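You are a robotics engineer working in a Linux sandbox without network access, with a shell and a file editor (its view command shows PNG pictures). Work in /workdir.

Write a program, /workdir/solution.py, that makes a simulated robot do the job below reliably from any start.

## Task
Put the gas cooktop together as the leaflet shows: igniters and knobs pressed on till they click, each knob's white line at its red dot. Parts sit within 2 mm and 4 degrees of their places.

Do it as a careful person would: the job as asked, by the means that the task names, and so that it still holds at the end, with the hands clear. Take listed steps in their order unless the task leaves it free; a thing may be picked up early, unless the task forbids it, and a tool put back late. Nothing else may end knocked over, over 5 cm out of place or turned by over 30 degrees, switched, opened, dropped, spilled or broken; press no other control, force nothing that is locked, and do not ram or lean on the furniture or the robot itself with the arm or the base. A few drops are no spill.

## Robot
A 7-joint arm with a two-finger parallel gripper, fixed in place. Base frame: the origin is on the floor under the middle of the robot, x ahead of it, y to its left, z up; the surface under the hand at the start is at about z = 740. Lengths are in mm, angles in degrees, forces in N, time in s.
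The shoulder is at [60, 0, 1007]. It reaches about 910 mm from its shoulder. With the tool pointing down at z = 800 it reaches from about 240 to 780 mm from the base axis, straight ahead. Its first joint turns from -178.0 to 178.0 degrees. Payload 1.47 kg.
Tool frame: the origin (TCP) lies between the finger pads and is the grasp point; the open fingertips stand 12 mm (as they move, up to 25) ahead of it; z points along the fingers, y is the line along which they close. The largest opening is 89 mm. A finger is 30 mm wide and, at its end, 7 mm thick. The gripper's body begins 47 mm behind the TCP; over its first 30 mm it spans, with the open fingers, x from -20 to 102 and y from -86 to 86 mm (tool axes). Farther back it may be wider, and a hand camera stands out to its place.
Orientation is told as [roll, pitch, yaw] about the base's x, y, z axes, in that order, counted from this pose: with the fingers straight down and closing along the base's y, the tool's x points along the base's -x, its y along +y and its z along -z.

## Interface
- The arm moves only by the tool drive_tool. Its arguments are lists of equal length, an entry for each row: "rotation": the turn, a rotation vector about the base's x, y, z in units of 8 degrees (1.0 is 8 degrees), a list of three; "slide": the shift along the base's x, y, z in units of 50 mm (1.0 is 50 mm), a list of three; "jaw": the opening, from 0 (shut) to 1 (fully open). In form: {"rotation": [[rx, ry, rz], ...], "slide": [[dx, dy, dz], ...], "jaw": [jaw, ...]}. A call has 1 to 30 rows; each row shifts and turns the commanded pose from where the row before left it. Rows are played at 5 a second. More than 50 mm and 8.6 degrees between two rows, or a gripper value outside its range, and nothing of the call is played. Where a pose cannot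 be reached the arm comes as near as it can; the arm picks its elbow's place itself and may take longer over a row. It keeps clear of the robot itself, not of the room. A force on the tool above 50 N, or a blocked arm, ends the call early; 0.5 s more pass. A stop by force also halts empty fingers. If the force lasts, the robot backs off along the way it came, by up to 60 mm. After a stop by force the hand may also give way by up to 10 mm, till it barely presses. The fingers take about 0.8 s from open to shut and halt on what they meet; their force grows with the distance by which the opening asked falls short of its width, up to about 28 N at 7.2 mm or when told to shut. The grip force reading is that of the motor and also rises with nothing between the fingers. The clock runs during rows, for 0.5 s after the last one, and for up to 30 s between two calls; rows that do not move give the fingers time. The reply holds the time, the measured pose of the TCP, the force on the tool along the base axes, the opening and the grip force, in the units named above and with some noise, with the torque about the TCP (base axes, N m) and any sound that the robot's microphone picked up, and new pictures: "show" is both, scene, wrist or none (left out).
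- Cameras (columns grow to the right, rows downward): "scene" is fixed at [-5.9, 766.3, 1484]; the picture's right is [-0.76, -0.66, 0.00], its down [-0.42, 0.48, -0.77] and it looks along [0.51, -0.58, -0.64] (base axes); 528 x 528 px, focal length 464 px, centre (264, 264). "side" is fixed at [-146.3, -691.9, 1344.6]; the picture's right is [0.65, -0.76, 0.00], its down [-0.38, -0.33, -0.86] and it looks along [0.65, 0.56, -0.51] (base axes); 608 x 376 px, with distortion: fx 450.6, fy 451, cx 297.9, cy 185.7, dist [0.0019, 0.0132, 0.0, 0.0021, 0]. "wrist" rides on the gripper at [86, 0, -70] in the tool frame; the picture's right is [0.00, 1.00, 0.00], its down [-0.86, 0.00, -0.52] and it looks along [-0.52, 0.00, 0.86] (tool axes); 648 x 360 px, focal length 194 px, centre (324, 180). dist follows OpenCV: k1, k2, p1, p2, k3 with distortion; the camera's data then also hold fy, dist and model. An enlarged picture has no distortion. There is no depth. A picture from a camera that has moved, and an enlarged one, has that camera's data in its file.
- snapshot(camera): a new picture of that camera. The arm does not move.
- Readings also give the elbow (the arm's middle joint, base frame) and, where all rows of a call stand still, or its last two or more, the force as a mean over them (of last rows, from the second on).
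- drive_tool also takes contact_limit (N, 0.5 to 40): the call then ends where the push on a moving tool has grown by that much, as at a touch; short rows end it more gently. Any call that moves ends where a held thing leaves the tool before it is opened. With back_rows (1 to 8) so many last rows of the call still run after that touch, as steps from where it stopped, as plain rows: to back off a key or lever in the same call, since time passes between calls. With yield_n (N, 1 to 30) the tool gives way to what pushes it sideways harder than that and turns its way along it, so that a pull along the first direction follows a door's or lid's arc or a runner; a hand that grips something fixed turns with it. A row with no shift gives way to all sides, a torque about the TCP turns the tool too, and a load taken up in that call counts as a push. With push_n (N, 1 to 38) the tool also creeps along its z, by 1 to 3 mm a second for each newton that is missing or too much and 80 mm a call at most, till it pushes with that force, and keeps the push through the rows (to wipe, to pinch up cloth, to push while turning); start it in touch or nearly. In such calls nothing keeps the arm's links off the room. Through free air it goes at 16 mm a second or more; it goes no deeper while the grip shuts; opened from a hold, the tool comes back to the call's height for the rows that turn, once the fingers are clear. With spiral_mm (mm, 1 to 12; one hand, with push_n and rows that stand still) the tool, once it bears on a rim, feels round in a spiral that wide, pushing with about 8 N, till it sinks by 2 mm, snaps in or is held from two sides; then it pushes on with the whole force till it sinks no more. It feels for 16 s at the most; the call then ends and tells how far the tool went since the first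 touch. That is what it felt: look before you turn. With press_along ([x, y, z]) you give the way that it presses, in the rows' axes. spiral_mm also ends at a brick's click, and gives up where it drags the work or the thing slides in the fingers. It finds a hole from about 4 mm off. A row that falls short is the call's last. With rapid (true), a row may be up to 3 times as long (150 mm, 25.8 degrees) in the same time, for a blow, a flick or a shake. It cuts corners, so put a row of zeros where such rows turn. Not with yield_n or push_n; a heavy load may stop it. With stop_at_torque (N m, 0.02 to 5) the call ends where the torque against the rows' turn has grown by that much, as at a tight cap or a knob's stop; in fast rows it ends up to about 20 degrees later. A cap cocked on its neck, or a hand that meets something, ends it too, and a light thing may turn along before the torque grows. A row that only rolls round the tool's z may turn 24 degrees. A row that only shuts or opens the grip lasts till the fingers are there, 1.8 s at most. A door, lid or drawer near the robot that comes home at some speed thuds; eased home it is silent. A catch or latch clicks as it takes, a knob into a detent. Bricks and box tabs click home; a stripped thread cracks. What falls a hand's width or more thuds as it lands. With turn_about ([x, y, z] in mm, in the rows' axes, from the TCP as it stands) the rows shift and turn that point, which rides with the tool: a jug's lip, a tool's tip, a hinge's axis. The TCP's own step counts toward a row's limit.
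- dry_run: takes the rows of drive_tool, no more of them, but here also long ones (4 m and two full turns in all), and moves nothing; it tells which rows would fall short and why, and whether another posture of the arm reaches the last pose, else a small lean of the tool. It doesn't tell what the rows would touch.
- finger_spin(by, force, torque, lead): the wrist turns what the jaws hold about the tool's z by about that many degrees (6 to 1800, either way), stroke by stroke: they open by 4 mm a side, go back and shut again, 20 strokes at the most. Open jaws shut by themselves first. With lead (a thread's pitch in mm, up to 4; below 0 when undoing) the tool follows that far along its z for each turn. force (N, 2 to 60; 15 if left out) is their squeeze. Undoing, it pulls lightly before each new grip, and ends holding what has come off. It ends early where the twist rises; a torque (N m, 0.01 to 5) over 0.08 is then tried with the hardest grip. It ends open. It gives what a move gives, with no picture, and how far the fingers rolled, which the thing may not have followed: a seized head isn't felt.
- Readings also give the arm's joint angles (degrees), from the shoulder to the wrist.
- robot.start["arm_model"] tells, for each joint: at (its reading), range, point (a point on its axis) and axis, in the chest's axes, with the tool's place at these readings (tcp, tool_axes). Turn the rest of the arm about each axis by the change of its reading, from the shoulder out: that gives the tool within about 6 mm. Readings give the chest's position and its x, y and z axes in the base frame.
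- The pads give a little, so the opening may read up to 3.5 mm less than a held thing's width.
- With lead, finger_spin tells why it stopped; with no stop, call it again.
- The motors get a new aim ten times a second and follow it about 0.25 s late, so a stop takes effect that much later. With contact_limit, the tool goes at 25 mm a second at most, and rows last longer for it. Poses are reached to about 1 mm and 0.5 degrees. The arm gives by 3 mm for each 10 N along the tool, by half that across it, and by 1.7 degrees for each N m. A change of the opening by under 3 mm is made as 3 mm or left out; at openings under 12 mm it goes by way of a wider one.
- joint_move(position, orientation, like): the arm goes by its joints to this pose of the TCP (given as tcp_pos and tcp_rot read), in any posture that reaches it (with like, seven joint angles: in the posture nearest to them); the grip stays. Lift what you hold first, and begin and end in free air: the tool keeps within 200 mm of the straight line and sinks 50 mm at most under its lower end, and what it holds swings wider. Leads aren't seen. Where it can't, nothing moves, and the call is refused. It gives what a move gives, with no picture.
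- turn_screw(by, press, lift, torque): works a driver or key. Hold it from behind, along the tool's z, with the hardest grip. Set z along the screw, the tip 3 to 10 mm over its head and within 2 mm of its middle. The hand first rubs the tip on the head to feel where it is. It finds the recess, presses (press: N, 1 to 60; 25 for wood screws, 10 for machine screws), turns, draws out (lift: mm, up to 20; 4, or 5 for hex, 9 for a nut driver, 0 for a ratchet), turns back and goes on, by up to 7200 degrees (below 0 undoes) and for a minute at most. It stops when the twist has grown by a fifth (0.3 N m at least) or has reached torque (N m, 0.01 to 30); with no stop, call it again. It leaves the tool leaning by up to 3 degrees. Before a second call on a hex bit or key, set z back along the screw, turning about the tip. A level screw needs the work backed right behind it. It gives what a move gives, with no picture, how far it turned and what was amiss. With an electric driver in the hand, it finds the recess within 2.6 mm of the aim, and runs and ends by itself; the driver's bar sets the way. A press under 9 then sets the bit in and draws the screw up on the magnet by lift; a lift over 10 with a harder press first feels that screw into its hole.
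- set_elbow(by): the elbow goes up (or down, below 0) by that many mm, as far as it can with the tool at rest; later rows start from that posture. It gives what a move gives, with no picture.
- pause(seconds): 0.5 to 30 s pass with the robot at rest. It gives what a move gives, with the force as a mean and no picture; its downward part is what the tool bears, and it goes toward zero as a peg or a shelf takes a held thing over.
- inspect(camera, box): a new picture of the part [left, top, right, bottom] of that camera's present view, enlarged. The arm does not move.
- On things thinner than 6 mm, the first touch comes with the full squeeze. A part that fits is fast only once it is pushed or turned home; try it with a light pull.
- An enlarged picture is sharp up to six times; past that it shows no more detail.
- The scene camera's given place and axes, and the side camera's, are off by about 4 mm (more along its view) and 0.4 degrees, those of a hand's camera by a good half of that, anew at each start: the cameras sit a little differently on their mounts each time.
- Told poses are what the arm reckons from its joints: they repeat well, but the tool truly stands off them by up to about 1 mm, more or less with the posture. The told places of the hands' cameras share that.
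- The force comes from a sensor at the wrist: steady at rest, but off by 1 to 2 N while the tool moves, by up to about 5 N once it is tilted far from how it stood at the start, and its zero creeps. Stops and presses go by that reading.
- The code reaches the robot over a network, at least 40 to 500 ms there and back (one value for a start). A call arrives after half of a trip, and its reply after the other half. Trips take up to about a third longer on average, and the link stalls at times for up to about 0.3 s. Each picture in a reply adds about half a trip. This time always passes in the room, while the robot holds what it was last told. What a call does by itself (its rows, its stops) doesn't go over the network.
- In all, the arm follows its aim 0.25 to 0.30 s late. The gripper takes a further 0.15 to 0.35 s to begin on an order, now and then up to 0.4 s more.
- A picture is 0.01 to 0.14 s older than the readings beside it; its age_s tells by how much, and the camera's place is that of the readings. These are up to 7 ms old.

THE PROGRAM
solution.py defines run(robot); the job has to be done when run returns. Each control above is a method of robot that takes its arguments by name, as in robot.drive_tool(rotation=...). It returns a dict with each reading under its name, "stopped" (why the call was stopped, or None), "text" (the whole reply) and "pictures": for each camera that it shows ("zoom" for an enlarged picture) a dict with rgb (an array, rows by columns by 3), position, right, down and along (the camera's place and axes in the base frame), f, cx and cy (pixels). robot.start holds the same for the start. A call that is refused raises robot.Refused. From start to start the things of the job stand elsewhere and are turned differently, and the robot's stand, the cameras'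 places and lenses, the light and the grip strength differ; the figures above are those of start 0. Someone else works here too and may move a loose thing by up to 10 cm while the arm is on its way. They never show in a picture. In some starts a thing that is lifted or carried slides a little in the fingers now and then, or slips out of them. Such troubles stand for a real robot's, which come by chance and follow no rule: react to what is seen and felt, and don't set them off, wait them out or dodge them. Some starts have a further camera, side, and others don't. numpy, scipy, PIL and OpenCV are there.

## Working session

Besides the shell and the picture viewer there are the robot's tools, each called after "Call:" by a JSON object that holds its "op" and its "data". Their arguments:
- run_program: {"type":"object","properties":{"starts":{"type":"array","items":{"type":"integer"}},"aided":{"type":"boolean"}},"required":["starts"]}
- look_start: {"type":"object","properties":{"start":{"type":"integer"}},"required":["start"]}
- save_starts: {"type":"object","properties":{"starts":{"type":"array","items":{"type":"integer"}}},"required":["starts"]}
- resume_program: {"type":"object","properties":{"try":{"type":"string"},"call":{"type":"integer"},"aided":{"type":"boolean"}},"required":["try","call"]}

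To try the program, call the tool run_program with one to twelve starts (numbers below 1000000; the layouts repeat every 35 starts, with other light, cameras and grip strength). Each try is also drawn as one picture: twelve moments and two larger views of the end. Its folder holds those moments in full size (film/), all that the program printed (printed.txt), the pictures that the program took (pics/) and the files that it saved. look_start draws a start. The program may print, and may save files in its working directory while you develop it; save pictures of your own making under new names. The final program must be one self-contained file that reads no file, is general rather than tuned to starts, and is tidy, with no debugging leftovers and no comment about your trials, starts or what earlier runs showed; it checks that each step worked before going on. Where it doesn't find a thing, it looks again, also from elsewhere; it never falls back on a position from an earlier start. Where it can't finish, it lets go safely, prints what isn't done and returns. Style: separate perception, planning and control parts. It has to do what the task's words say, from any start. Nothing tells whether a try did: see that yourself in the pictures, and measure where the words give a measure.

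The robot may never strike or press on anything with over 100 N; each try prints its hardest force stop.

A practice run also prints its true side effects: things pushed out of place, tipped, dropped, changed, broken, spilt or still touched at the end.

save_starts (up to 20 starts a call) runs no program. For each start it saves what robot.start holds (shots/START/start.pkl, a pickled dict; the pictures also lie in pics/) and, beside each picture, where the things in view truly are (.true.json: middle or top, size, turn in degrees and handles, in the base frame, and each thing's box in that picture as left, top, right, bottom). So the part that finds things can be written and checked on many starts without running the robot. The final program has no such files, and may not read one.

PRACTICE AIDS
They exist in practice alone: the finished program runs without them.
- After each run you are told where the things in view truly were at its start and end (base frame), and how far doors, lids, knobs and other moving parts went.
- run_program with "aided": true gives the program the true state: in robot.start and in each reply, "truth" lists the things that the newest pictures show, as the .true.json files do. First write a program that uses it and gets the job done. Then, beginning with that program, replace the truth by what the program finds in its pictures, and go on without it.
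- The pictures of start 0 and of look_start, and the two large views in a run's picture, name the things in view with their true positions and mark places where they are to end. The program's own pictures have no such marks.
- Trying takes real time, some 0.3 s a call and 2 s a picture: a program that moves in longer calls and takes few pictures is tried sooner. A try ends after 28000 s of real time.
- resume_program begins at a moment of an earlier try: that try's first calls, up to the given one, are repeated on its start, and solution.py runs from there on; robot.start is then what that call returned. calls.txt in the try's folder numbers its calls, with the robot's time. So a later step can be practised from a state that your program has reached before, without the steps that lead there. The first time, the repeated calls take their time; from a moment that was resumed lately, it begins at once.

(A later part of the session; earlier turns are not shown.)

View /tmp/a.png

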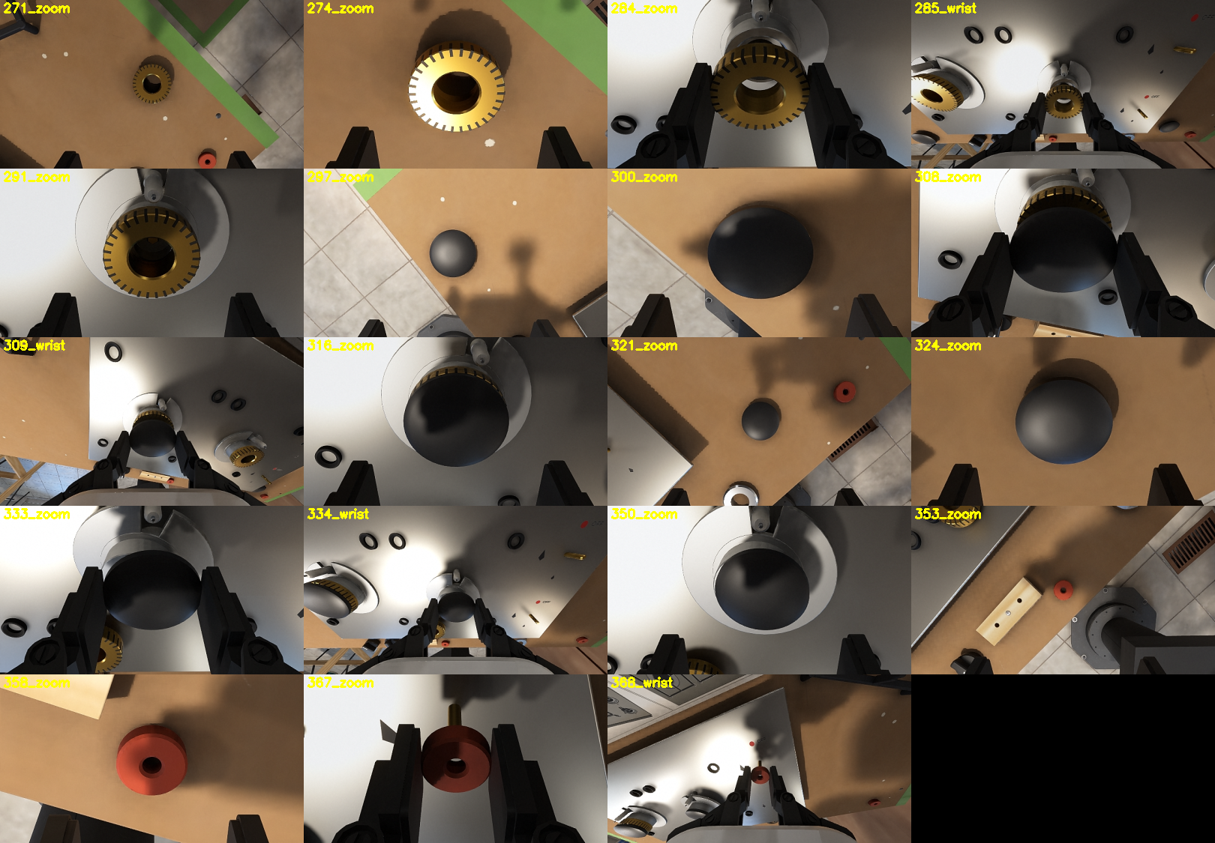

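```bash
cd /workdir; ls; wc -l src/*.py; cat src/72_job.py
```

```text
build.sh
dev
pics
runs
shots
solution.py
src
start0
   104 src/10_geometry.py
   202 src/20_solids.py
   175 src/30_catalogue.py
   123 src/40_view.py
    55 src/42_fit.py
   133 src/44_cooktop.py
   276 src/46_parts.py
   166 src/48_world.py
    59 src/50_kinematics.py
   385 src/52_planning.py
   203 src/60_arm.py
   250 src/70_looking.py
   453 src/72_job.py
  2584 total
# ----------------------------------------------------------------------------
# Control: handling the parts
# ----------------------------------------------------------------------------

class Handler(Scout):
    """Takes parts, carries them, sets them down and presses them home."""

    MOST_TIP = 10.0
    HARDEST_PUSH = 47.0
    CERAMIC_HOLD = 21.0     # a harder push makes the pads slide down an igniter

    def __init__(self, arm, world):
        super().__init__(arm, world)
        self.planner = Planner(arm.kinematics, world)

    def come_over(self, handling):
        self.arm.jaw = max(handling.opening, 14)
        self.travel(shifted(handling.tool, 55 * handling.back))

    def approach(self, thing, handling):
        """Come near a loose part and look once more. Gives the tool's pose for the grip."""
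        self.come_over(handling)
        thing.frame, screens = handling.start, self.world.screens(thing)
        view = self.zoom_on(thing)
        if share_seen(view, *thing.body, screens) > 0.5:
            seen = fit_resting([view], thing.kind, thing.frame, screens, turn_known=True)
            #DBG say('  again',round(seen.match,2),np.round(change_between(thing.frame,seen.frame)[[0,1,5]],1))
            if seen.match > 0.65 * thing.match:
                thing.frame = seen.frame
            elif self.first_doubt("loose"):
                self.lose(thing)
                raise Setback("it no longer shows where it lay")
        return thing.frame @ handling.grip.tool

    def close_on(self, thing, handling, tool):
        """Go down to a part and shut the fingers on it. Tells whether they hold it."""
        arm, kind, width, back = self.arm, thing.kind, handling.grip.width, handling.back
        arm.jaw = handling.opening
        arm.glide(shifted(tool, 32 * back))
        met = arm.touch(shifted(tool, 5 * back), 3, 2) or arm.touch(shifted(tool, -3 * thing.lies * back))
        #DBG say('  down',met,np.round(change_between(tool,arm.tool)[:3],1))
        if met and (arm.tool - tool)[:3, 3] @ back > 2.5:
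            return False
        if kind.soft:
            return arm.pinch(width)
        arm.set_jaw(0)
        #DBG say('  shut',arm.opening,arm.squeeze)
        return (6 if thing.lies else width - 4) < arm.opening < width + 2

    def back_off(self, handling):
        """Open the fingers and leave the way they came."""
        self.arm.relax()
        self.arm.set_jaw(handling.opening)
        self.arm.glide(shifted(self.arm.aim, 55 * handling.back))

    def take(self, thing, handling):
        """Grip a loose part as planned, and bring it out into the open."""
        arm, grip = self.arm, handling.grip
        #DBG say(' take',thing.kind.name,np.round(apply(inverse(self.world.cooktop),thing.middle)),f'm {thing.match:.2f} cost {handling.cost:.1f} open {handling.opening:.0f} w {grip.width:.0f} at',np.round(grip.tool[:3,3]),'lean',round(180-lean_of(handling.tool)),'roll',round(self.kinematics.roll(handling.tool)),round(self.kinematics.roll(handling.goal@grip.tool)))
        tool = self.approach(thing, handling)
        if not self.close_on(thing, handling, tool):
            self.back_off(handling)
            self.planner.shunned.append(tool)
            self.lose(thing)
            raise Setback("the fingers did not get hold of it")
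        self.world.loose.remove(thing)
        self.load = Thing(thing.kind, held_frame(thing, grip, arm.tool, arm.opening))
        arm.least_opening = 4 if thing.lies else arm.opening - 4
        way = self.planner.way_out(arm.aim, self.skin, handling.back)
        if not way and not thing.lies and lean_of(thing.frame) > 4:
            way = [shifted(arm.aim, 20 * unit(thing.frame[:3, 2] + UP))]
        arm.follow(paced([arm.aim, *way], 5) if way else [])
        #DBG inject(self)

    def holding_at(self, frame):
        """The tool's pose that has the held part in a frame."""
        if not self.load.kind.period and not is_lying(frame):
            frame = frame @ upright((0, 0, 0), -yaw_of(inverse(self.arm.aim @ self.load.frame) @ frame))
        return frame @ inverse(self.load.frame)

    def let_go(self):
        arm = self.arm
        thing = Thing(self.load.kind, arm.tool @ self.load.frame)
        self.load, arm.least_opening = None, 0.0
        arm.relax()
        arm.set_jaw(max(arm.opening + 7, 15))
        arm.rise(55)
        return thing

    def set_down(self):
        """Lower the held part onto a free place; an igniter stops just short, so as not to be pressed on its side.

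        A part that dangles lands on its low end and pivots between the pads.
        """
        arm, world, kind = self.arm, self.world, self.load.kind
        held = Thing(kind, arm.aim @ self.load.frame)
        dangles = kind.swing and lean_of(held.frame) > self.MOST_TIP
        stages = levelling(self.load.frame, arm.aim, arm.opening) if dangles else [self.load.frame]
        places = self.planner.parking_places(held)
        place = self.planner.setting(Thing(kind, stages[-1]), arm.opening, places) if places else None
        if place is None:
            spot = places[0][:3, 3] if places else apply(world.cooktop, FREE_SPOTS[1])
            place = pose(spot, (arm.aim @ stages[-1])[:3, :3])
            hand = apply(inverse(stages[-1]), hand_shape(round(arm.opening)).skin)
            place[2, 3] += world.floor_under(spot) - apply(place, np.r_[kind.shape.skin, hand])[:, 2].min()
        tool = place @ inverse(stages[-1])
        low_end = kind.shape.skin[apply(tool @ stages[0], kind.shape.skin)[:, 2].argmin()]
        way = [shifted(tool, apply(place, low_end) - apply(tool @ stage, low_end) - UP) for stage in stages]
        self.travel(shifted(way[0], (13 + kind.swing) * UP))
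        arm.touch(shifted(way[0], (2.2 if kind is IGNITER else -7) * UP))
        #DBG say('  landed',np.round(change_between(way[0],arm.tool)[:3],1))
        if dangles:
            arm.play(paced([arm.aim, *way[1:]], 3), contact_limit=20)
            #DBG say('  flat',np.round(change_between(way[-1],arm.tool)[:3],1),arm.force); arm.look()
            self.load.frame = stages[-1]

    def park(self):
        """Set the held part down in a free place. Gives it, if it is then seen to lie there."""
        arm, world, kind = self.arm, self.world, self.load.kind
        self.set_down()
        thing = self.let_go()
        if world.floor_under(thing.middle) > world.bench:
            self.refit([arm.look()])
        seen = world.levelled([self.zoom_on(thing)], Thing(kind, thing.frame, 0.0))
        #DBG say('  parked',round(seen.match,2),np.round(change_between(thing.frame,seen.frame)[:3],1))
        if seen.match < 0.72:
            self.lose(thing)
            return None
        world.loose.append(seen)
        return seen

    def lower(self, goal):
        """Aim the held part at its place and lower it till it rests. Gives the tool's height at which it is seated."""
        arm, kind = self.arm, self.load.kind
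        seated = self.holding_at(self.world.cooktop @ goal)
        gap, level = kind.entry - kind.seat, seated[2, 3]
        arm.follow(paced([arm.aim, shifted(seated, (gap + 7) * UP), shifted(seated, (gap + 2.5) * UP)], 3))
        arm.weigh()
        lag = (arm.aim - arm.tool)[:3, 3] * [1, 1, 0]
        if np.linalg.norm(lag) > 0.7:
            arm.follow([shifted(arm.aim, (lag - UP) / 2)])
        radii = [1.8, 2.6, 3.6]
        while True:
            met = arm.touch(shifted(arm.aim, (level - kind.sag - 7 - arm.aim[2, 3]) * UP), 4, 1)
            #DBG say('  put',met,np.round(change_between(seated,arm.tool)[:3],1))
            if not met and (beneath := [*self.world.stack(goal[:3, 3]).values()]):
                self.lose(beneath[-1])
                raise Setback(f"the {beneath[-1].kind.name} is no longer there to bear it")
            if arm.tool[2, 3] < level + kind.slack or not radii:
                return level
            while radii and not arm.rub(radii.pop(0)):
                pass

    def poise(self, goal, hover):
        """Hold the part level a little over its place, with both freshly seen."""
        arm, world, load = self.arm, self.world, self.load
        for height in (hover + load.kind.swing, *[hover] * 4):
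            self.travel(shifted(world.cooktop @ goal @ inverse(load.frame), height * UP))
            steady = self.sight_load()
            if not steady and (lean_of(arm.tool @ load.frame) > self.MOST_TIP
                               or self.planner.setting(load, arm.opening, [world.cooktop @ goal]) is None):
                raise Setback("it has slid too far in the fingers")
            if steady and height == hover and self.sight_cooktop():
                return
        raise Setback("it cannot be lined up with its place")

    def put(self, goal):
        """Set the held part into its place, given in the cooktop's frame, and press it home if it clicks."""
        arm, kind = self.arm, self.load.kind
        hover = kind.entry - kind.seat + 7
        for _ in range(3):
            self.poise(goal, hover)
            arm.sounds = ""
            level = self.lower(goal)
            seated = arm.tool[2, 3] < level + kind.slack
            if seated and kind.clicks:
                arm.press(self.HARDEST_PUSH, arm.tool[2, 3] - level + 5)
                #DBG say('  pressed',round(arm.tool[2,3]-level,1),np.round(arm.push),arm.sounds)
            if arm.clicked if kind.clicks else seated:
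                return
            arm.glide(shifted(arm.aim, (level + hover - arm.aim[2, 3]) * UP), 5)
        self.planner.shunned.append(arm.aim)
        raise Setback("it does not go into its place")

    def nudge(self, thing, frame, change, grips):
        """Grip a part that stands in a frame, and shift or turn it without lifting it. Tells whether it was gripped."""
        handling = self.planner.reaching(thing, frame, grips)
        #DBG say(' nudge',thing.kind.name,np.round(change,1),handling and (round(handling.cost,1),handling.opening,round(180-lean_of(handling.tool))))
        if handling is None:
            return False
        self.come_over(handling)
        if gripped := self.close_on(thing, handling, handling.tool):
            frames = [moved(frame, share * change) for share in np.linspace(0, 1, 13)]
            self.arm.play(paced([step @ inverse(frame) @ handling.tool for step in frames], 5))
        self.back_off(handling)
        return gripped

    def press_again(self, thing):
        """Press a fitted part that may have come unclicked. If the fingers do not find it, it counts as lost."""
        arm = self.arm
        if handling := self.planner.reaching(thing, thing.frame, upright_grips(thing.kind, exact=True)):
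            self.come_over(handling)
            if self.close_on(thing, handling, handling.tool):
                arm.sounds = ""
                arm.weigh()
                arm.press(self.CERAMIC_HOLD if thing.kind is IGNITER else self.HARDEST_PUSH - 5, 3)
                #DBG say('  repressed',thing.kind.name,round(arm.tool[2,3]-handling.tool[2,3],1),np.round(arm.push),arm.sounds)
            else:
                self.lose(thing)
            self.back_off(handling)

    def roll_base(self, base, angle):
        """Turn a fitted burner base, which is too wide to grip, by drawing the shut fingers along its rim."""
        arm, centre = self.arm, base.frame[:3, 3]
        handling = self.planner.reaching(base, base.frame, rim_touches(base.kind))
        #DBG say(' roll',base.kind.name,angle,handling and round(handling.cost,1))
        if handling is None:
            return
        tool, arm.jaw = handling.tool, 0.0
        inward = unit((centre - tool[:3, 3]) * [1, 1, 0])
        self.travel(shifted(tool, 55 * UP))
        arm.set_jaw(0)
        if arm.touch(shifted(tool, -4 * UP), 3, 1.5) and arm.tool[2, 3] < tool[2, 3] + 1.5:
            arm.follow([pose(arm.tool[:3, 3] + 0.8 * UP, tool[:3, :3])])
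            if arm.touch(shifted(arm.aim, 9 * inward)):
                arm.follow([shifted(arm.aim, inward)])
                pivot = apply(inverse(arm.aim), centre)
                arm.follow([moved(arm.aim, np.r_[0, 0, 0, step * UP], pivot) for step in ticks(0, angle, 0.6)])
                #DBG say('  rolled',np.round(change_between(tool,arm.tool),1),arm.force)
            arm.follow([shifted(arm.aim, -5 * inward)])
        arm.rise(55)

    def shove_cooktop(self, tool, shift):
        """Slide the cooktop a little over the bench, with the shut fingers against the edge of its plate."""
        arm, world, way = self.arm, self.world, unit(shift)
        arm.jaw = 0.0
        self.travel(shifted(tool, 55 * UP))
        arm.set_jaw(0)
        if not arm.touch(tool, 3, 2) and arm.touch(shifted(arm.aim, 12 * way)):
            start = arm.tool[:3, 3]
            arm.weigh()
            for _ in range(15):
                #DBG say('  shove',round((start + shift - arm.tool[:3, 3]) @ way,1),arm.push)
                if (start + shift - arm.tool[:3, 3]) @ way < 1 or -arm.push @ way > 30:
                    break
                arm.follow([shifted(arm.aim, way), shifted(arm.aim, 2 * way)])
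            #DBG say('  shoved',np.round(arm.tool[:3,3]-start,1),arm.force)
            world.move_cooktop(shifted(world.cooktop, way * ((arm.tool[:3, 3] - start) @ way)))
            arm.glide(pose(arm.tool[:3, 3] - 5 * way, tool[:3, :3]), 4)
        arm.rise(55)
        self.sight_cooktop()

    def recover(self):
        """Get the hand up into free air, and note where a part that has left it may lie."""
        arm = self.arm
        with contextlib.suppress(Slipped):
            if arm.tool[2, 3] < self.world.cooktop[2, 3] + 90:
                arm.rise(45)
            arm.straighten()
        if self.load and arm.holds:
            #DBG say('  still held',arm.opening,arm.squeeze)
            arm.least_opening = arm.least_opening or max(arm.opening - 4, 1)
        elif self.load and not arm.least_opening:
            #DBG say('  fell at',np.round(apply(inverse(self.world.cooktop),apply(arm.slip @ self.load.frame,(0,0,0)))),arm.sounds[-12:])
            self.lose(Thing(self.load.kind, arm.slip @ self.load.frame))
            self.load = None

    def stand_clear(self):
        """Set down what is still held, and take the hand away."""
        cooktop = self.world.cooktop
        for _ in range(3):
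            try:
                if self.load:
                    self.park()
                self.travel(pose(apply(cooktop, (-120, 0, 220)), hand_down(yaw_of(cooktop))))
                return
            except Setback:
                self.recover()


# ----------------------------------------------------------------------------
# The job
# ----------------------------------------------------------------------------

STEPS = ([(IGNITER, at) for at in SOCKETS.values()]
         + [(parts[size], at) for parts in (BASES, CROWNS, CAPS) for size, at in BURNERS.items()]
         + [(kind, at) for kind in (SEAL, COLLAR, KNOB) for at in STEMS.values()]
         + [(SUPPORT, at) for at in BURNERS.values()])


class Fitter(Handler):
    """Goes through the leaflet's steps, and looks over the work at the end."""

    MOST_GOES = 10
    MOST_TURN, MOST_SHIFT = 2.2, 1.4

    @property
    def steps_left(self):
        return [(kind, at) for kind, at in STEPS if kind not in self.world.stack(at)]

    def make_room(self, thing):
        """Shove the cooktop off a part, draw a pan support nearer, or move a neighbour out of the way."""
        if shove := self.planner.uncovering(thing):
            self.shove_cooktop(*shove)
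            return
        if thing.kind is SUPPORT and (shift := self.planner.drawing_near(thing)) is not None:
            if self.nudge(thing, thing.frame, np.r_[shift, 0, 0, 0], dragging_grips()):
                thing.frame = shifted(thing.frame, shift)
                return
        other = self.planner.in_the_way(thing)
        other = other and self.revisit(other)
        if handling := other and self.planner.parking(other):
            self.take(other, handling)
            self.park()
        else:
            thing.match /= 2

    def secure(self):
        """A pop tells that some part has come unclicked: press them all again."""
        if self.arm.popped:
            for thing in [thing for thing in self.world.fitted if thing.kind.clicks]:
                self.press_again(thing)
            self.arm.popped = False

    def fit_part(self, kind, goal):
        """One go at finding a part, fitting it and seeing that it sits right."""
        world, planner = self.world, self.planner
        if self.load:
            self.sight_load()
            self.park()
        self.secure()
        thing = self.find(kind)
        if thing.kind is kind and not kind.clicks and is_at(thing, world.cooktop @ goal):
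            world.loose.remove(thing)
            world.fitted.append(Thing(kind, world.cooktop @ goal))
            return
        handling = planner.fitting(thing, world.cooktop @ goal)
        if handling is None:
            if not (handling := planner.parking(thing)):
                self.make_room(thing)
                raise Setback("there was no room to grip it")
            self.take(thing, handling)
            thing = self.park()
            if not (handling := thing and planner.fitting(thing, world.cooktop @ goal)):
                raise Setback("it does not lie as it was laid")
        goal = inverse(world.cooktop) @ handling.goal
        self.take(thing, handling)
        if thing.kind.righted:
            self.travel(handling.goal @ handling.grip.tool)
            self.lose(self.let_go())
            raise Setback("it lay on its face")
        #DBG if kind is KNOB and SKEW: goal = goal @ upright((0,0,0), SKEW.pop())
        self.put(goal)
        self.let_go()
        thing = Thing(kind, world.cooktop @ goal)
        world.fitted.append(thing)
        #DBG if kind.clicks: self.sight_fitted(thing, self.zoom_on(thing))
        if not kind.clicks and not self.sight_fitted(thing, self.zoom_on(thing)):
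            self.lose(thing)
            raise Setback("it does not look right")

    def install(self):
        """Work on the first step that is not done, with a new go after each setback, till all are done."""
        goes = collections.Counter()
        while steps := self.steps_left:
            kind, at = steps[0]
            goes[kind, tuple(at)] += 1
            if goes[kind, tuple(at)] > self.MOST_GOES:
                raise Hopeless(f"the {kind.name} could not be fitted")
            try:
                self.fit_part(kind, pose(at + kind.seat * UP))
                self.doubts.clear()
            except Setback as trouble:
                print(f"{kind.name}: {trouble}")
                #DBG say('SETBACK',kind.name,trouble)
                self.recover()

    def review_burner(self, size):
        """See that a burner's parts are still in their places, and put right a base or cap that has crept."""
        world, stack = self.world, self.world.stack(BURNERS[size])
        base, cap, support = stack[BASES[size]], stack[CAPS[size]], stack[SUPPORT]
        for goes_left in (3, 2, 1, 0):
            view = self.view_from_above(base.frame[:3, 3], 260, 2)
            self.refit([view])
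            seen = {thing: self.sight_fitted(thing, view) for thing in (cap, support)}
            if amiss := [thing for thing in seen if seen[thing] is None]:
                for thing in amiss:
                    self.lose(thing)
                return
            askew, aside = base_turn(view, base, world.screens(base)), (seen[cap].middle - cap.middle)[:2]
            #DBG say('  burner',size,askew,np.round(aside,1))
            if goes_left and abs(askew) >= 2:
                self.roll_base(base, -1.25 * askew)
            elif goes_left and np.linalg.norm(aside) > self.MOST_SHIFT:
                self.nudge(cap, seen[cap].frame, np.r_[-aside, 0, 0, 0, 0], upright_grips(cap.kind, exact=True))
            else:
                return

    def review_knob(self, knob):
        """See that a knob's line points at its dot, and turn it there if it does not."""
        for _ in range(3):
            seen = self.sight_fitted(knob, self.view_from_above(knob.middle, 200, 3))
            askew = seen and wrap(yaw_of(seen.frame) - yaw_of(knob.frame))
            if not seen or abs(askew) < self.MOST_TURN:
                return
            self.nudge(knob, seen.frame, np.r_[0, 0, 0, -askew * UP], upright_grips(KNOB, exact=True))

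    def assemble(self):
        """Fit the parts in the leaflet's order, and go back to those that a last look finds amiss."""
        for _ in range(4):
            try:
                if not self.world.loose and not self.world.fitted:
                    self.survey()
                self.install()
                self.secure()
                for size in BURNERS:
                    self.review_burner(size)
                for knob in [thing for thing in self.world.fitted if thing.kind is KNOB]:
                    self.review_knob(knob)
                if not self.steps_left and not self.arm.popped:
                    return
            except Setback as trouble:
                print(f"looking around: {trouble}")
                #DBG say('SETBACK looking',trouble)
                self.recover()
        raise Hopeless("the last look still finds something amiss")


def explore(arm):
    """The world with the cooktop in it, or None if that cannot be found."""
    for _ in range(3):
        try:
            return World(measure_cooktop(arm, locate_cooktop(arm)))
        except Setback as trouble:
            print(f"cooktop: {trouble}")
            arm.rise(100)
    return None


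def run(robot):
    arm = Arm(robot)
    world = explore(arm)
    if world is None:
        print("Nothing is fitted: the cooktop was not found.")
        return
    fitter = Fitter(arm, world)
    try:
        fitter.assemble()
        print("The cooktop is put together.")
    except Hopeless as trouble:
        print(f"Stopped: {trouble}. Not fitted: {', '.join(kind.name for kind, _ in fitter.steps_left) or 'none'}.")
    finally:
        fitter.stand_clear()
```

```bash
cd /workdir; cat src/48_world.py src/30_catalogue.py
```

```text
# ----------------------------------------------------------------------------
# Perception: what stands where
# ----------------------------------------------------------------------------

class World:
    """The cooktop, the parts that are fitted to it, and the loose things."""

    def __init__(self, cooktop):
        self.cooktop, self.bench = cooktop, cooktop[2, 3] - COOKTOP_HEIGHT
        self.leaflet = cooktop
        self.fitted, self.loose = [], []

    def move_cooktop(self, frame):
        for thing in self.fitted:
            thing.frame = frame @ inverse(self.cooktop) @ thing.frame
        self.cooktop = frame

    def bodies(self, without=None):
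        fixed = [(LEAFLET, self.leaflet), (PLATE, self.cooktop), (FITTINGS, self.cooktop)]
        return fixed + [thing.body for thing in self.fitted + self.loose if thing is not without]

    def screens(self, thing):
        """The bodies that may hide some of a thing."""
        near = [other.body for other in self.fitted + self.loose if other is not thing and thing.gap_to(other) < 30]
        return [(PLATE, self.cooktop), (FITTINGS, self.cooktop)] + near

    def gaps(self, points, without=None):
        """How far each point is from the nearest other thing, up to 10 mm."""
        gaps = [shape.distance(apply(inverse(frame), points), 10.0) for shape, frame in self.bodies(without)]
        return np.min(gaps, 0)

    def beyond_plate(self, points):
        """How far points lie outside the plate's outline, seen from above."""
        return (np.abs(apply(inverse(self.cooktop), points))[..., :2] - PLATE_HALF).max(-1)

    def away_from_plate(self, point):
        """The way out from under the nearest edge of the plate, the leaflet's side apart."""
        x, y, _ = apply(inverse(self.cooktop), point)
        way = (-1, 0, 0) if -x - PLATE_HALF[0] > abs(y) - PLATE_HALF[1] else (0, np.sign(y), 0)
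        return self.cooktop[:3, :3] @ way

    def floor_under(self, point):
        on_plate = self.beyond_plate(point) < 0 and point[2] > self.cooktop[2, 3] - 10
        return self.cooktop[2, 3] if on_plate else self.bench

    def bench_in_sight(self, view, points):
        """Where neither the cooktop nor the leaflet comes between the camera and the bench."""
        local = apply(inverse(self.leaflet), points)
        at_plate_height = view.on_plane(view.project(points + 8 * UP), self.cooktop[2, 3])
        covered = (self.beyond_plate(points) < -OVERHANG) | (self.beyond_plate(at_plate_height) < -5)
        behind_leaflet = (local[..., 0] > 140) & (np.abs(local[..., 1]) < 235)
        return ~(covered | behind_leaflet | (local[..., 0] < -BENCH_FRONT))

    def stack(self, at):
        """The parts that are fitted at a place of the cooktop, by their kinds, from the bottom up."""
        things = [thing for thing in self.fitted if flat_distance(thing.middle, apply(self.cooktop, at)) < 10]
        return {thing.kind: thing for thing in sorted(things, key=lambda thing: thing.frame[2, 3])}

    def missing(self, kind):
        return kind.count - sum(thing.kind is kind for thing in self.fitted)

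    def sightings(self, view, kind, floor, allowed):
        plate = [(PLATE, self.cooktop)]
        frames = [frame for frame in guesses(view, kind, floor, allowed) if colour_fit([view], kind, frame)]
        things = [fit_resting([view], kind, frame, plate) for frame in frames]
        seen = [share_seen(view, *thing.body, plate) for thing in things]
        return [Thing(kind, thing.frame, thing.match * min(1, share + 0.2))
                for thing, share in zip(things, seen) if thing.believable and share > 0.4]

    def on_bench(self, view, kind):
        return self.sightings(view, kind, self.bench, functools.partial(self.bench_in_sight, view))

    def on_plate(self, view, kind):
        return self.sightings(view, kind, self.cooktop[2, 3], lambda points: self.beyond_plate(points) < 0)

    def update(self, views):
        """Bring the loose things on the bench in line with the pictures."""
        plate = [(PLATE, self.cooktop)]
        found = []
        for thing in self.loose:
            showing = [view for view in views if share_seen(view, *thing.body, plate) > 0.9]
            if self.floor_under(thing.middle) > self.bench or not showing:
                found.append(thing)
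            elif not thing.stands:
                again = fit_resting(showing[:1], thing.kind, thing.frame, plate, turn_known=True)
                found += [again] if again.believable else []
        for view, kind in itertools.product(views, filter(self.missing, KINDS)):
            found += self.on_bench(view, kind)
        holders = sorted((thing for thing in found if thing.kind is HOLDER), key=lambda thing: -thing.match)
        if not holders:
            holders = [thing for thing in self.loose if thing.kind is HOLDER]
        found = [thing for thing in found if thing.kind is not HOLDER] + holders[:1]
        if holders and self.missing(IGNITER):
            found += [thing for view in views for thing in igniters_in_holder(view, holders[0])]
        self.loose = []
        for thing in sorted(found, key=lambda thing: -thing.evidence):
            if not any(thing.overlaps(other) for other in self.loose):
                self.loose.append(thing)

    def could_rest(self, thing):
        """Whether a thing is borne on all sides of its middle, lies inside no other, and is not known already."""
        points = apply(thing.frame, thing.kind.shape.skin)
        if thing.stands:
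            points = points[thing.kind.shape.skin[:, 2] > PLUG_LENGTH]
        gaps = np.minimum(self.gaps(points), points[:, 2] - self.bench)
        borne = all(((points[gaps < 4] - thing.middle) @ towards(side) > 1).any() for side in range(0, 360, 20))
        return borne and (gaps < -2.5).mean() < 0.05 and not any(map(thing.is_same, self.fitted + self.loose))

    def levelled(self, views, thing):
        """The thing as lying flat on its floor, unless it fits clearly better as it is."""
        kind, middle = thing.kind, thing.middle
        base = np.r_[middle[:2], self.floor_under(middle)]
        if thing.lies:
            ceramic = apply(thing.frame, CERAMIC_MIDDLE * UP)
            frame = lying(np.r_[ceramic[:2], base[2] + 4.5], heading(-thing.frame[:3, 2]))
        else:
            frame = upright(thing.frame[:3, 3] if thing.stands else base, yaw_of(thing.frame))
        flat = fit_resting(views, kind, frame, self.screens(thing), turn_known=True)
        return flat if flat.match > thing.match - 0.04 else thing

    def stray_guesses(self, views, kind, point):
        """The likeliest frames of a part that may have come to rest on other things."""
        outline, middle, frames = Wire(kind.rings) if kind.rings else kind.shape, kind.shape.middle, []
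        for pair, floor in itertools.product((views, views[::-1]), self.bench + np.array([4, 22, 44, 60])):
            if kind.rings:
                rough = tilted_guesses(pair[0], kind, np.r_[point[:2], floor + middle[2]])
            else:
                rough = guesses(pair[0], kind, floor, lambda places: np.linalg.norm(places - point, axis=-1) < 120)
            rough = [frame for frame in rough if colour_fit(pair[:1], kind, frame)]
            if kind is IGNITER:
                rough = [fit_lying_igniter(pair[:1], frame) for frame in rough[:4]]
            frames += [triangulate(pair, outline, middle, frame) for frame in rough]
        distinct = []
        for frame in sorted(frames, key=lambda f: -edge_match(views, outline, f)):
            if all(np.linalg.norm(apply(frame, middle) - apply(other, middle)) > 3
                   or frame[:3, 2] @ other[:3, 2] < 0.995 for other in distinct):
                distinct.append(frame)
        return distinct[:10]

    def find_stray(self, views, kind, point, likely):
        """A part that is not yet known and lies near a point, either way up, from two views; or None."""
        thing = self.fit_stray(views, kind, point, likely)
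        other = kind in OVERTURNED and self.fit_stray(views, OVERTURNED[kind], point, likely)
        return other if other and other.match > max(0.66, thing.match - 0.08 if thing else 0) else thing

    def fit_stray(self, views, kind, point, likely):
        """The best fit of a kind near a point, on a floor, on other things or in a likely frame; or None."""

        def best_of(frames, turn_known):
            things = [fit_aslant(views, kind, frame, self.screens(Thing(kind, frame)), turn_known) for frame in frames]
            #DBG say('   stray',[(np.round(apply(inverse(self.cooktop),t.middle)).tolist(),round(lean_of(t.frame)),round(t.match,2),bool(self.could_rest(t))) for t in sorted(things,key=lambda t:-t.match)[:3]])
            things = [thing for thing in things if self.could_rest(thing)
                      and (thing.believable if kind is IGNITER else thing.match > 0.5 + lean_of(thing.frame) / 250)]
            return max(things, key=lambda thing: thing.match, default=None)

        flat = [thing.frame for view in views for thing in self.on_bench(view, kind) + self.on_plate(view, kind)]
        if kind is IGNITER:
            holders = [thing for thing in self.loose if thing.kind is HOLDER]
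            flat += [thing.frame for holder in holders for thing in igniters_in_holder(views[0], holder)]
        found = [best_of([likely, *flat], True)]
        if found[0] is None or found[0].match < 0.75:
            found.append(best_of(self.stray_guesses(views, kind, point), False))
        thing = max(filter(None, found), key=lambda thing: thing.match, default=None)
        return thing and self.levelled(views, thing)


# ----------------------------------------------------------------------------
# The product and the hand
# ----------------------------------------------------------------------------
# The cooktop's frame lies in the middle of its top, with x towards its back
# (where the red dots and the igniters are) and y towards the large burner.

BENCH_HEIGHT_GUESS = 740.0
COOKTOP_HEIGHT = 39.2
BENCH_FRONT, BENCH_HALF = 262.0, 532.0
BURNERS = {"large": np.array([0.0, 150.0, 0.0]), "small": np.array([0.0, -40.0, 0.0])}
SOCKETS = {"large": BURNERS["large"] + [40, 0, 0], "small": BURNERS["small"] + [34, 0, 0]}
STEMS = {"back": np.array([60.0, -195.0, 0.0]), "front": np.array([-60.0, -195.0, 0.0])}
CORNERS = [np.array([x, y, 0.0]) for x in (-76.5, 76.5) for y in (-76.5, 76.5)]
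CUPS = [burner + corner for burner in BURNERS.values() for corner in CORNERS]
DOTS = [stem + [34, 0, 0] for stem in STEMS.values()]
SEARCH_SPOTS = [np.array([x, y, 0.0]) for x, y in ((60, 0), (40, 200), (40, -200), (-70, -130), (-70, 130), (-70, 0))]
FREE_SPOTS = [np.array([x, y, 0.0]) for x, y in ((-35, 55), (0, 48), (35, 55))]

PLATE_HALF, PLATE_THICKNESS, OVERHANG = np.array([145.0, 255.0]), 4.0, 18.0
PLATE = Shape([Box((*-PLATE_HALF, -PLATE_THICKNESS), (*PLATE_HALF, 0)),
               Box((*(OVERHANG - PLATE_HALF), -COOKTOP_HEIGHT), (*(PLATE_HALF - OVERHANG), -0.5))], 4, 8)
FITTINGS = Shape(
    [Turned([(5.9, 0), (9.5, 0), (9.5, 4.4), (8.4, 5.2), (5.9, 2.5)], at) for at in CUPS]
    + [Turned([(11, 0), (16, 0), (16, 8.7), (14.8, 10), (11, 10)], at) for at in BURNERS.values()]
    + [Turned([(2.75, 0), (5, 0), (5, 7.5), (4.5, 8), (4, 8), (2.75, 6.4)], at) for at in SOCKETS.values()]
    + [Turned([(0, 0), (3, 0), (3, 20), (1.9, 21), (0, 21)], at) for at in STEMS.values()]
    + [Mark(at=at, radius=3.5) for at in DOTS])
LEAFLET = Shape([Box((0, -232, 0), (10, 232, 335), frame=pose((148, 0, -COOKTOP_HEIGHT), turn([0, 15, 0])))], 4, 8)


def burner_base(hub, flange):
    return Shape([
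        Turned([(17.6, 0), (hub, 0), (hub, 17.5), (hub - 0.5, 18), (17.6, 18), (16.6, 17), (16.6, 1)], smooth=(1,)),
        Turned([(hub, 0), (hub + 4, 0), (hub + 4, 3.7), (hub, 3.7)], smooth=(0, 1, 2)),
        Turned([(hub + 4, 0), (flange, 0), (flange, 3.7), (hub + 4, 3.7)], gap=22.7, smooth=(0, 3))])


def burner_crown(rim):
    return Shape([Turned([(12, 0), (16, 0), (16, 6), (rim, 6), (rim, 17), (13.1, 17), (12, 15.9)])])


def burner_cap(rim):
    section = [(0, 0), (11.7, 0), (11.7, 6), (rim - 1, 6), (rim, 7), (rim, 11.3), (rim / 2, 13.3), (0, 14)]
    return Shape([Turned(section, smooth=(6,))])


def pan_support():
    solids = [Turned([(0, 0), (4.5, 0), (4.5, 30), (0, 30)], corner) for corner in CORNERS]
    for side in (upright((0, 0, 0), yaw) for yaw in (0, 90, 180, 270)):
        solids += [Box((73.5, -76.5, 22), (79.5, 76.5, 30), frame=side),
                   Box((73.5, -3, 30), (79.5, 3, 46), frame=side),
                   Box((34, -3, 44), (79.5, 3, 52), frame=side)]
    return Shape(solids, 2.5)


def annulus(inner, outer, height):
    return joined([circle_edge(radius, height, 2) for radius in ticks(inner, outer, 3)])[0]


def notch_mark(hub, flange):
    radii = ticks(hub + 10, flange - 1.5, 1)[:, None]
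    return tuple(radii * towards(side * 11.35) + aside * towards(side * 101.35) + 3.7 * UP
                 for side in (-1, 1) for aside in (-2.5, 1.5))


@dataclass(eq=False)
class Kind:
    """A sort of thing. Its frame lies in the middle of its bottom, with z up as it is fitted."""

    name: str
    count: int
    shape: Shape
    colour: str
    face: np.ndarray        # points that show its colour from above
    rings: tuple = ()       # (radius, height) of the circles that show from above
    mark: tuple = ()        # points just inside and just outside each edge of the mark that tells its turn
    period: float = 0       # the turn after which it is the same again; zero if it is round
    width: float = 0        # between the fingers
    grip_level: float = 0   # height of the fingertips over its bottom
    seat: float = 0         # height of its bottom over the plate, once fitted
    entry: float = 0        # height of its bottom over the plate as it first meets its place
    clicks: bool = False
    slack: float = 2        # how far over its seat it may seem to rest once it is in its place
    sag: float = 0          # how far it may droop from the fingers
    swing: float = 0        # how far it may hang down once it has slid in the fingers
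    soft: bool = False
    righted: "Kind" = None  # for a part that lies on its face, the kind that it is the right way up

    @property
    def part(self):
        return self.righted or self


def overturned(kind, rings, grip_level):
    """A round kind as it lies on its face."""
    solid, = kind.shape.solids
    top, last = solid.section[:, 1].max(), len(solid.section) - 1
    shape = Shape([Turned([(radius, top - height) for radius, height in solid.section[::-1]],
                          smooth=[last - corner for corner in solid.smooth])])
    face = annulus(rings[1][0] + 3, rings[0][0] - 3, rings[0][1])
    return replace(kind, shape=shape, face=face, rings=rings, grip_level=grip_level, righted=kind)


IGNITER = Kind(
    "igniter", 2,
    Shape([Turned([(0, 0.2), (1.3, 0.2), (2.2, 1), (2.2, 7.1), (4.5, 7.1), (4.5, 23.8), (2.8, 26.2), (1, 26.2),
                   (1, 29.2), (0, 29.2)], smooth=(2, 5))], 0.5, 2),
    "white", joined([circle_edge(2.8, z, 2) for z in ticks(10, 21, 2)])[0],
    width=9, grip_level=11, seat=0.8, entry=8, clicks=True, slack=4)
PLUG_LENGTH, CERAMIC_MIDDLE = 7.0, 16.0
BASES = {size: Kind(f"{size} burner base", 1, burner_base(hub, flange), "metal", annulus(hub + 8, flange - 2, 3.7),
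                    ((flange, 3), (hub, 18), (17.2, 18)), notch_mark(hub, flange), 360,
                    width=2 * hub, grip_level=6.5, seat=0, entry=30)
         for size, hub, flange in (("large", 29, 51), ("small", 23, 45))}
CROWNS = {size: Kind(f"{size} burner crown", 1, burner_crown(rim), "brass", annulus(15, rim - 5, 17),
                     ((rim, 17), (12.6, 17)), width=2 * rim, grip_level=7, seat=12, entry=24)
          for size, rim in (("large", 31.2), ("small", 25.2))}
CAPS = {size: Kind(f"{size} burner cap", 1, burner_cap(rim), "black", annulus(3, rim - 3, 13), ((rim, 10),),
                   width=2 * rim, grip_level=6, seat=23, entry=29)
        for size, rim in (("large", 31), ("small", 25))}
SEAL = Kind(
    "knob seal", 2,
    Shape([Turned([(4.8, 0), (12, 0), (13, 1), (13, 8), (12, 9), (4.8, 9), (3.6, 7.8), (3.6, 1.2)])], 0.6),
    "red", annulus(6, 11, 9), ((12.6, 8), (4.2, 9)), width=26, grip_level=2, seat=0, entry=21, soft=True)
COLLAR = Kind(
    "knob collar", 2, Shape([Turned([(13.7, 0), (26, 0), (26, 6.9), (23.5, 9.4), (13.7, 9.4)])]),
    "metal", annulus(15.5, 22, 9.4), ((26, 6), (13.7, 9.4)), width=52, grip_level=2, seat=0, entry=21)
KNOB = Kind(
    "burner knob", 2,
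    Shape([Turned([(0, 0), (17.9, 0), (19, 1.1), (19, 12.9), (17.9, 14), (0, 14)]),
           Box((-18.1, -5.7, 8), (18.1, 5.7, 27), 2.4),
           Mark([(1.9, -1.3), (16.6, -1.3), (16.6, 1.3), (1.9, 1.3)], (0, 0, 27.1))], 0.8),
    "dark", annulus(8, 16, 14), ((18.7, 12), (18.7, 2)),
    tuple(ticks((3.5, y, 27), (15, y, 27), 1) for y in (-0.3, -2.8, 0.3, 2.8)),
    period=360, width=11.4, grip_level=15.5, seat=9.3, entry=21, clicks=True, slack=4)
SQUARE = np.concatenate([ticks(CORNERS[a], CORNERS[b], 1.5) for a, b in ((0, 1), (1, 3), (3, 2), (2, 0))])
SUPPORT = Kind("pan support", 2, pan_support(), "black", SQUARE + 28 * UP, period=90,
               width=6, grip_level=41, seat=0, entry=12, sag=4, swing=95)
HOLES = [np.array([x, 0, 18.5]) for x in (-22.2, 22.2)]
HOLDER = Kind("igniter holder", 1,
              Shape([Box((-47.3, -15.7, 0), (47.3, 15.7, 18.5))] + [Mark(at=at, radius=2.6) for at in HOLES], 1.5),
              "wood", grid(10, 2, (4, 0, 0)) + 18.5 * UP, period=180)
OVERTURNED = {**{kind: overturned(kind, ((kind.width / 2, 11), (16, 17), (12, 17)), 2) for kind in CROWNS.values()},
              **{kind: overturned(kind, ((kind.width / 2, 7), (11.7, 14)), 1.2) for kind in CAPS.values()}}
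KINDS = [SUPPORT, *BASES.values(), *CROWNS.values(), *CAPS.values(), COLLAR, KNOB, SEAL, HOLDER, IGNITER]

WIDEST_OPENING = 89.0
PAD_HALF_WIDTH = 15.0


def fingertip(opening):
    """How far the fingertips stand ahead of the TCP; the fingers swing on 55 mm links."""
    return math.sqrt(55 ** 2 - (opening / 2 - 8.9) ** 2) - 29.3


def between_pads(opening):
    """The point of the tool about which a held part tips."""
    return (fingertip(opening) - 5) * UP


@functools.cache
def hand_shape(opening):
    """The hand in the tool frame, at a whole number of mm of opening."""
    tip, half = fingertip(opening), opening / 2
    finger = [(PAD_HALF_WIDTH, 0, 7, tip - 40, tip), (9, 7, 14, tip - 45, tip - 8), (12, 1, 23, tip - 58, tip - 36),
              (9, 0, 38, -70, tip - 50), (9, 0, min(53, 86 - half), -85, tip - 58)]
    boxes = [Box((-x, side * (half + inner), back), (x, side * (half + outer), front))
             for x, inner, outer, back, front in finger for side in (-1, 1)]
    boxes += [Box((-27, -50, -90), (27, 50, -47)), Box((-38, -52, -260), (38, 52, -90)),
              Box((-61, -18, -122), (-35, 18, -82)), Box((72, -46, -100), (106, 46, -63))]
    shape = Shape(boxes, spacing=10)
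    shape.skin = np.concatenate([shape.skin] + [box.skin(3.5) for box in boxes[:6]])
    return shape
```

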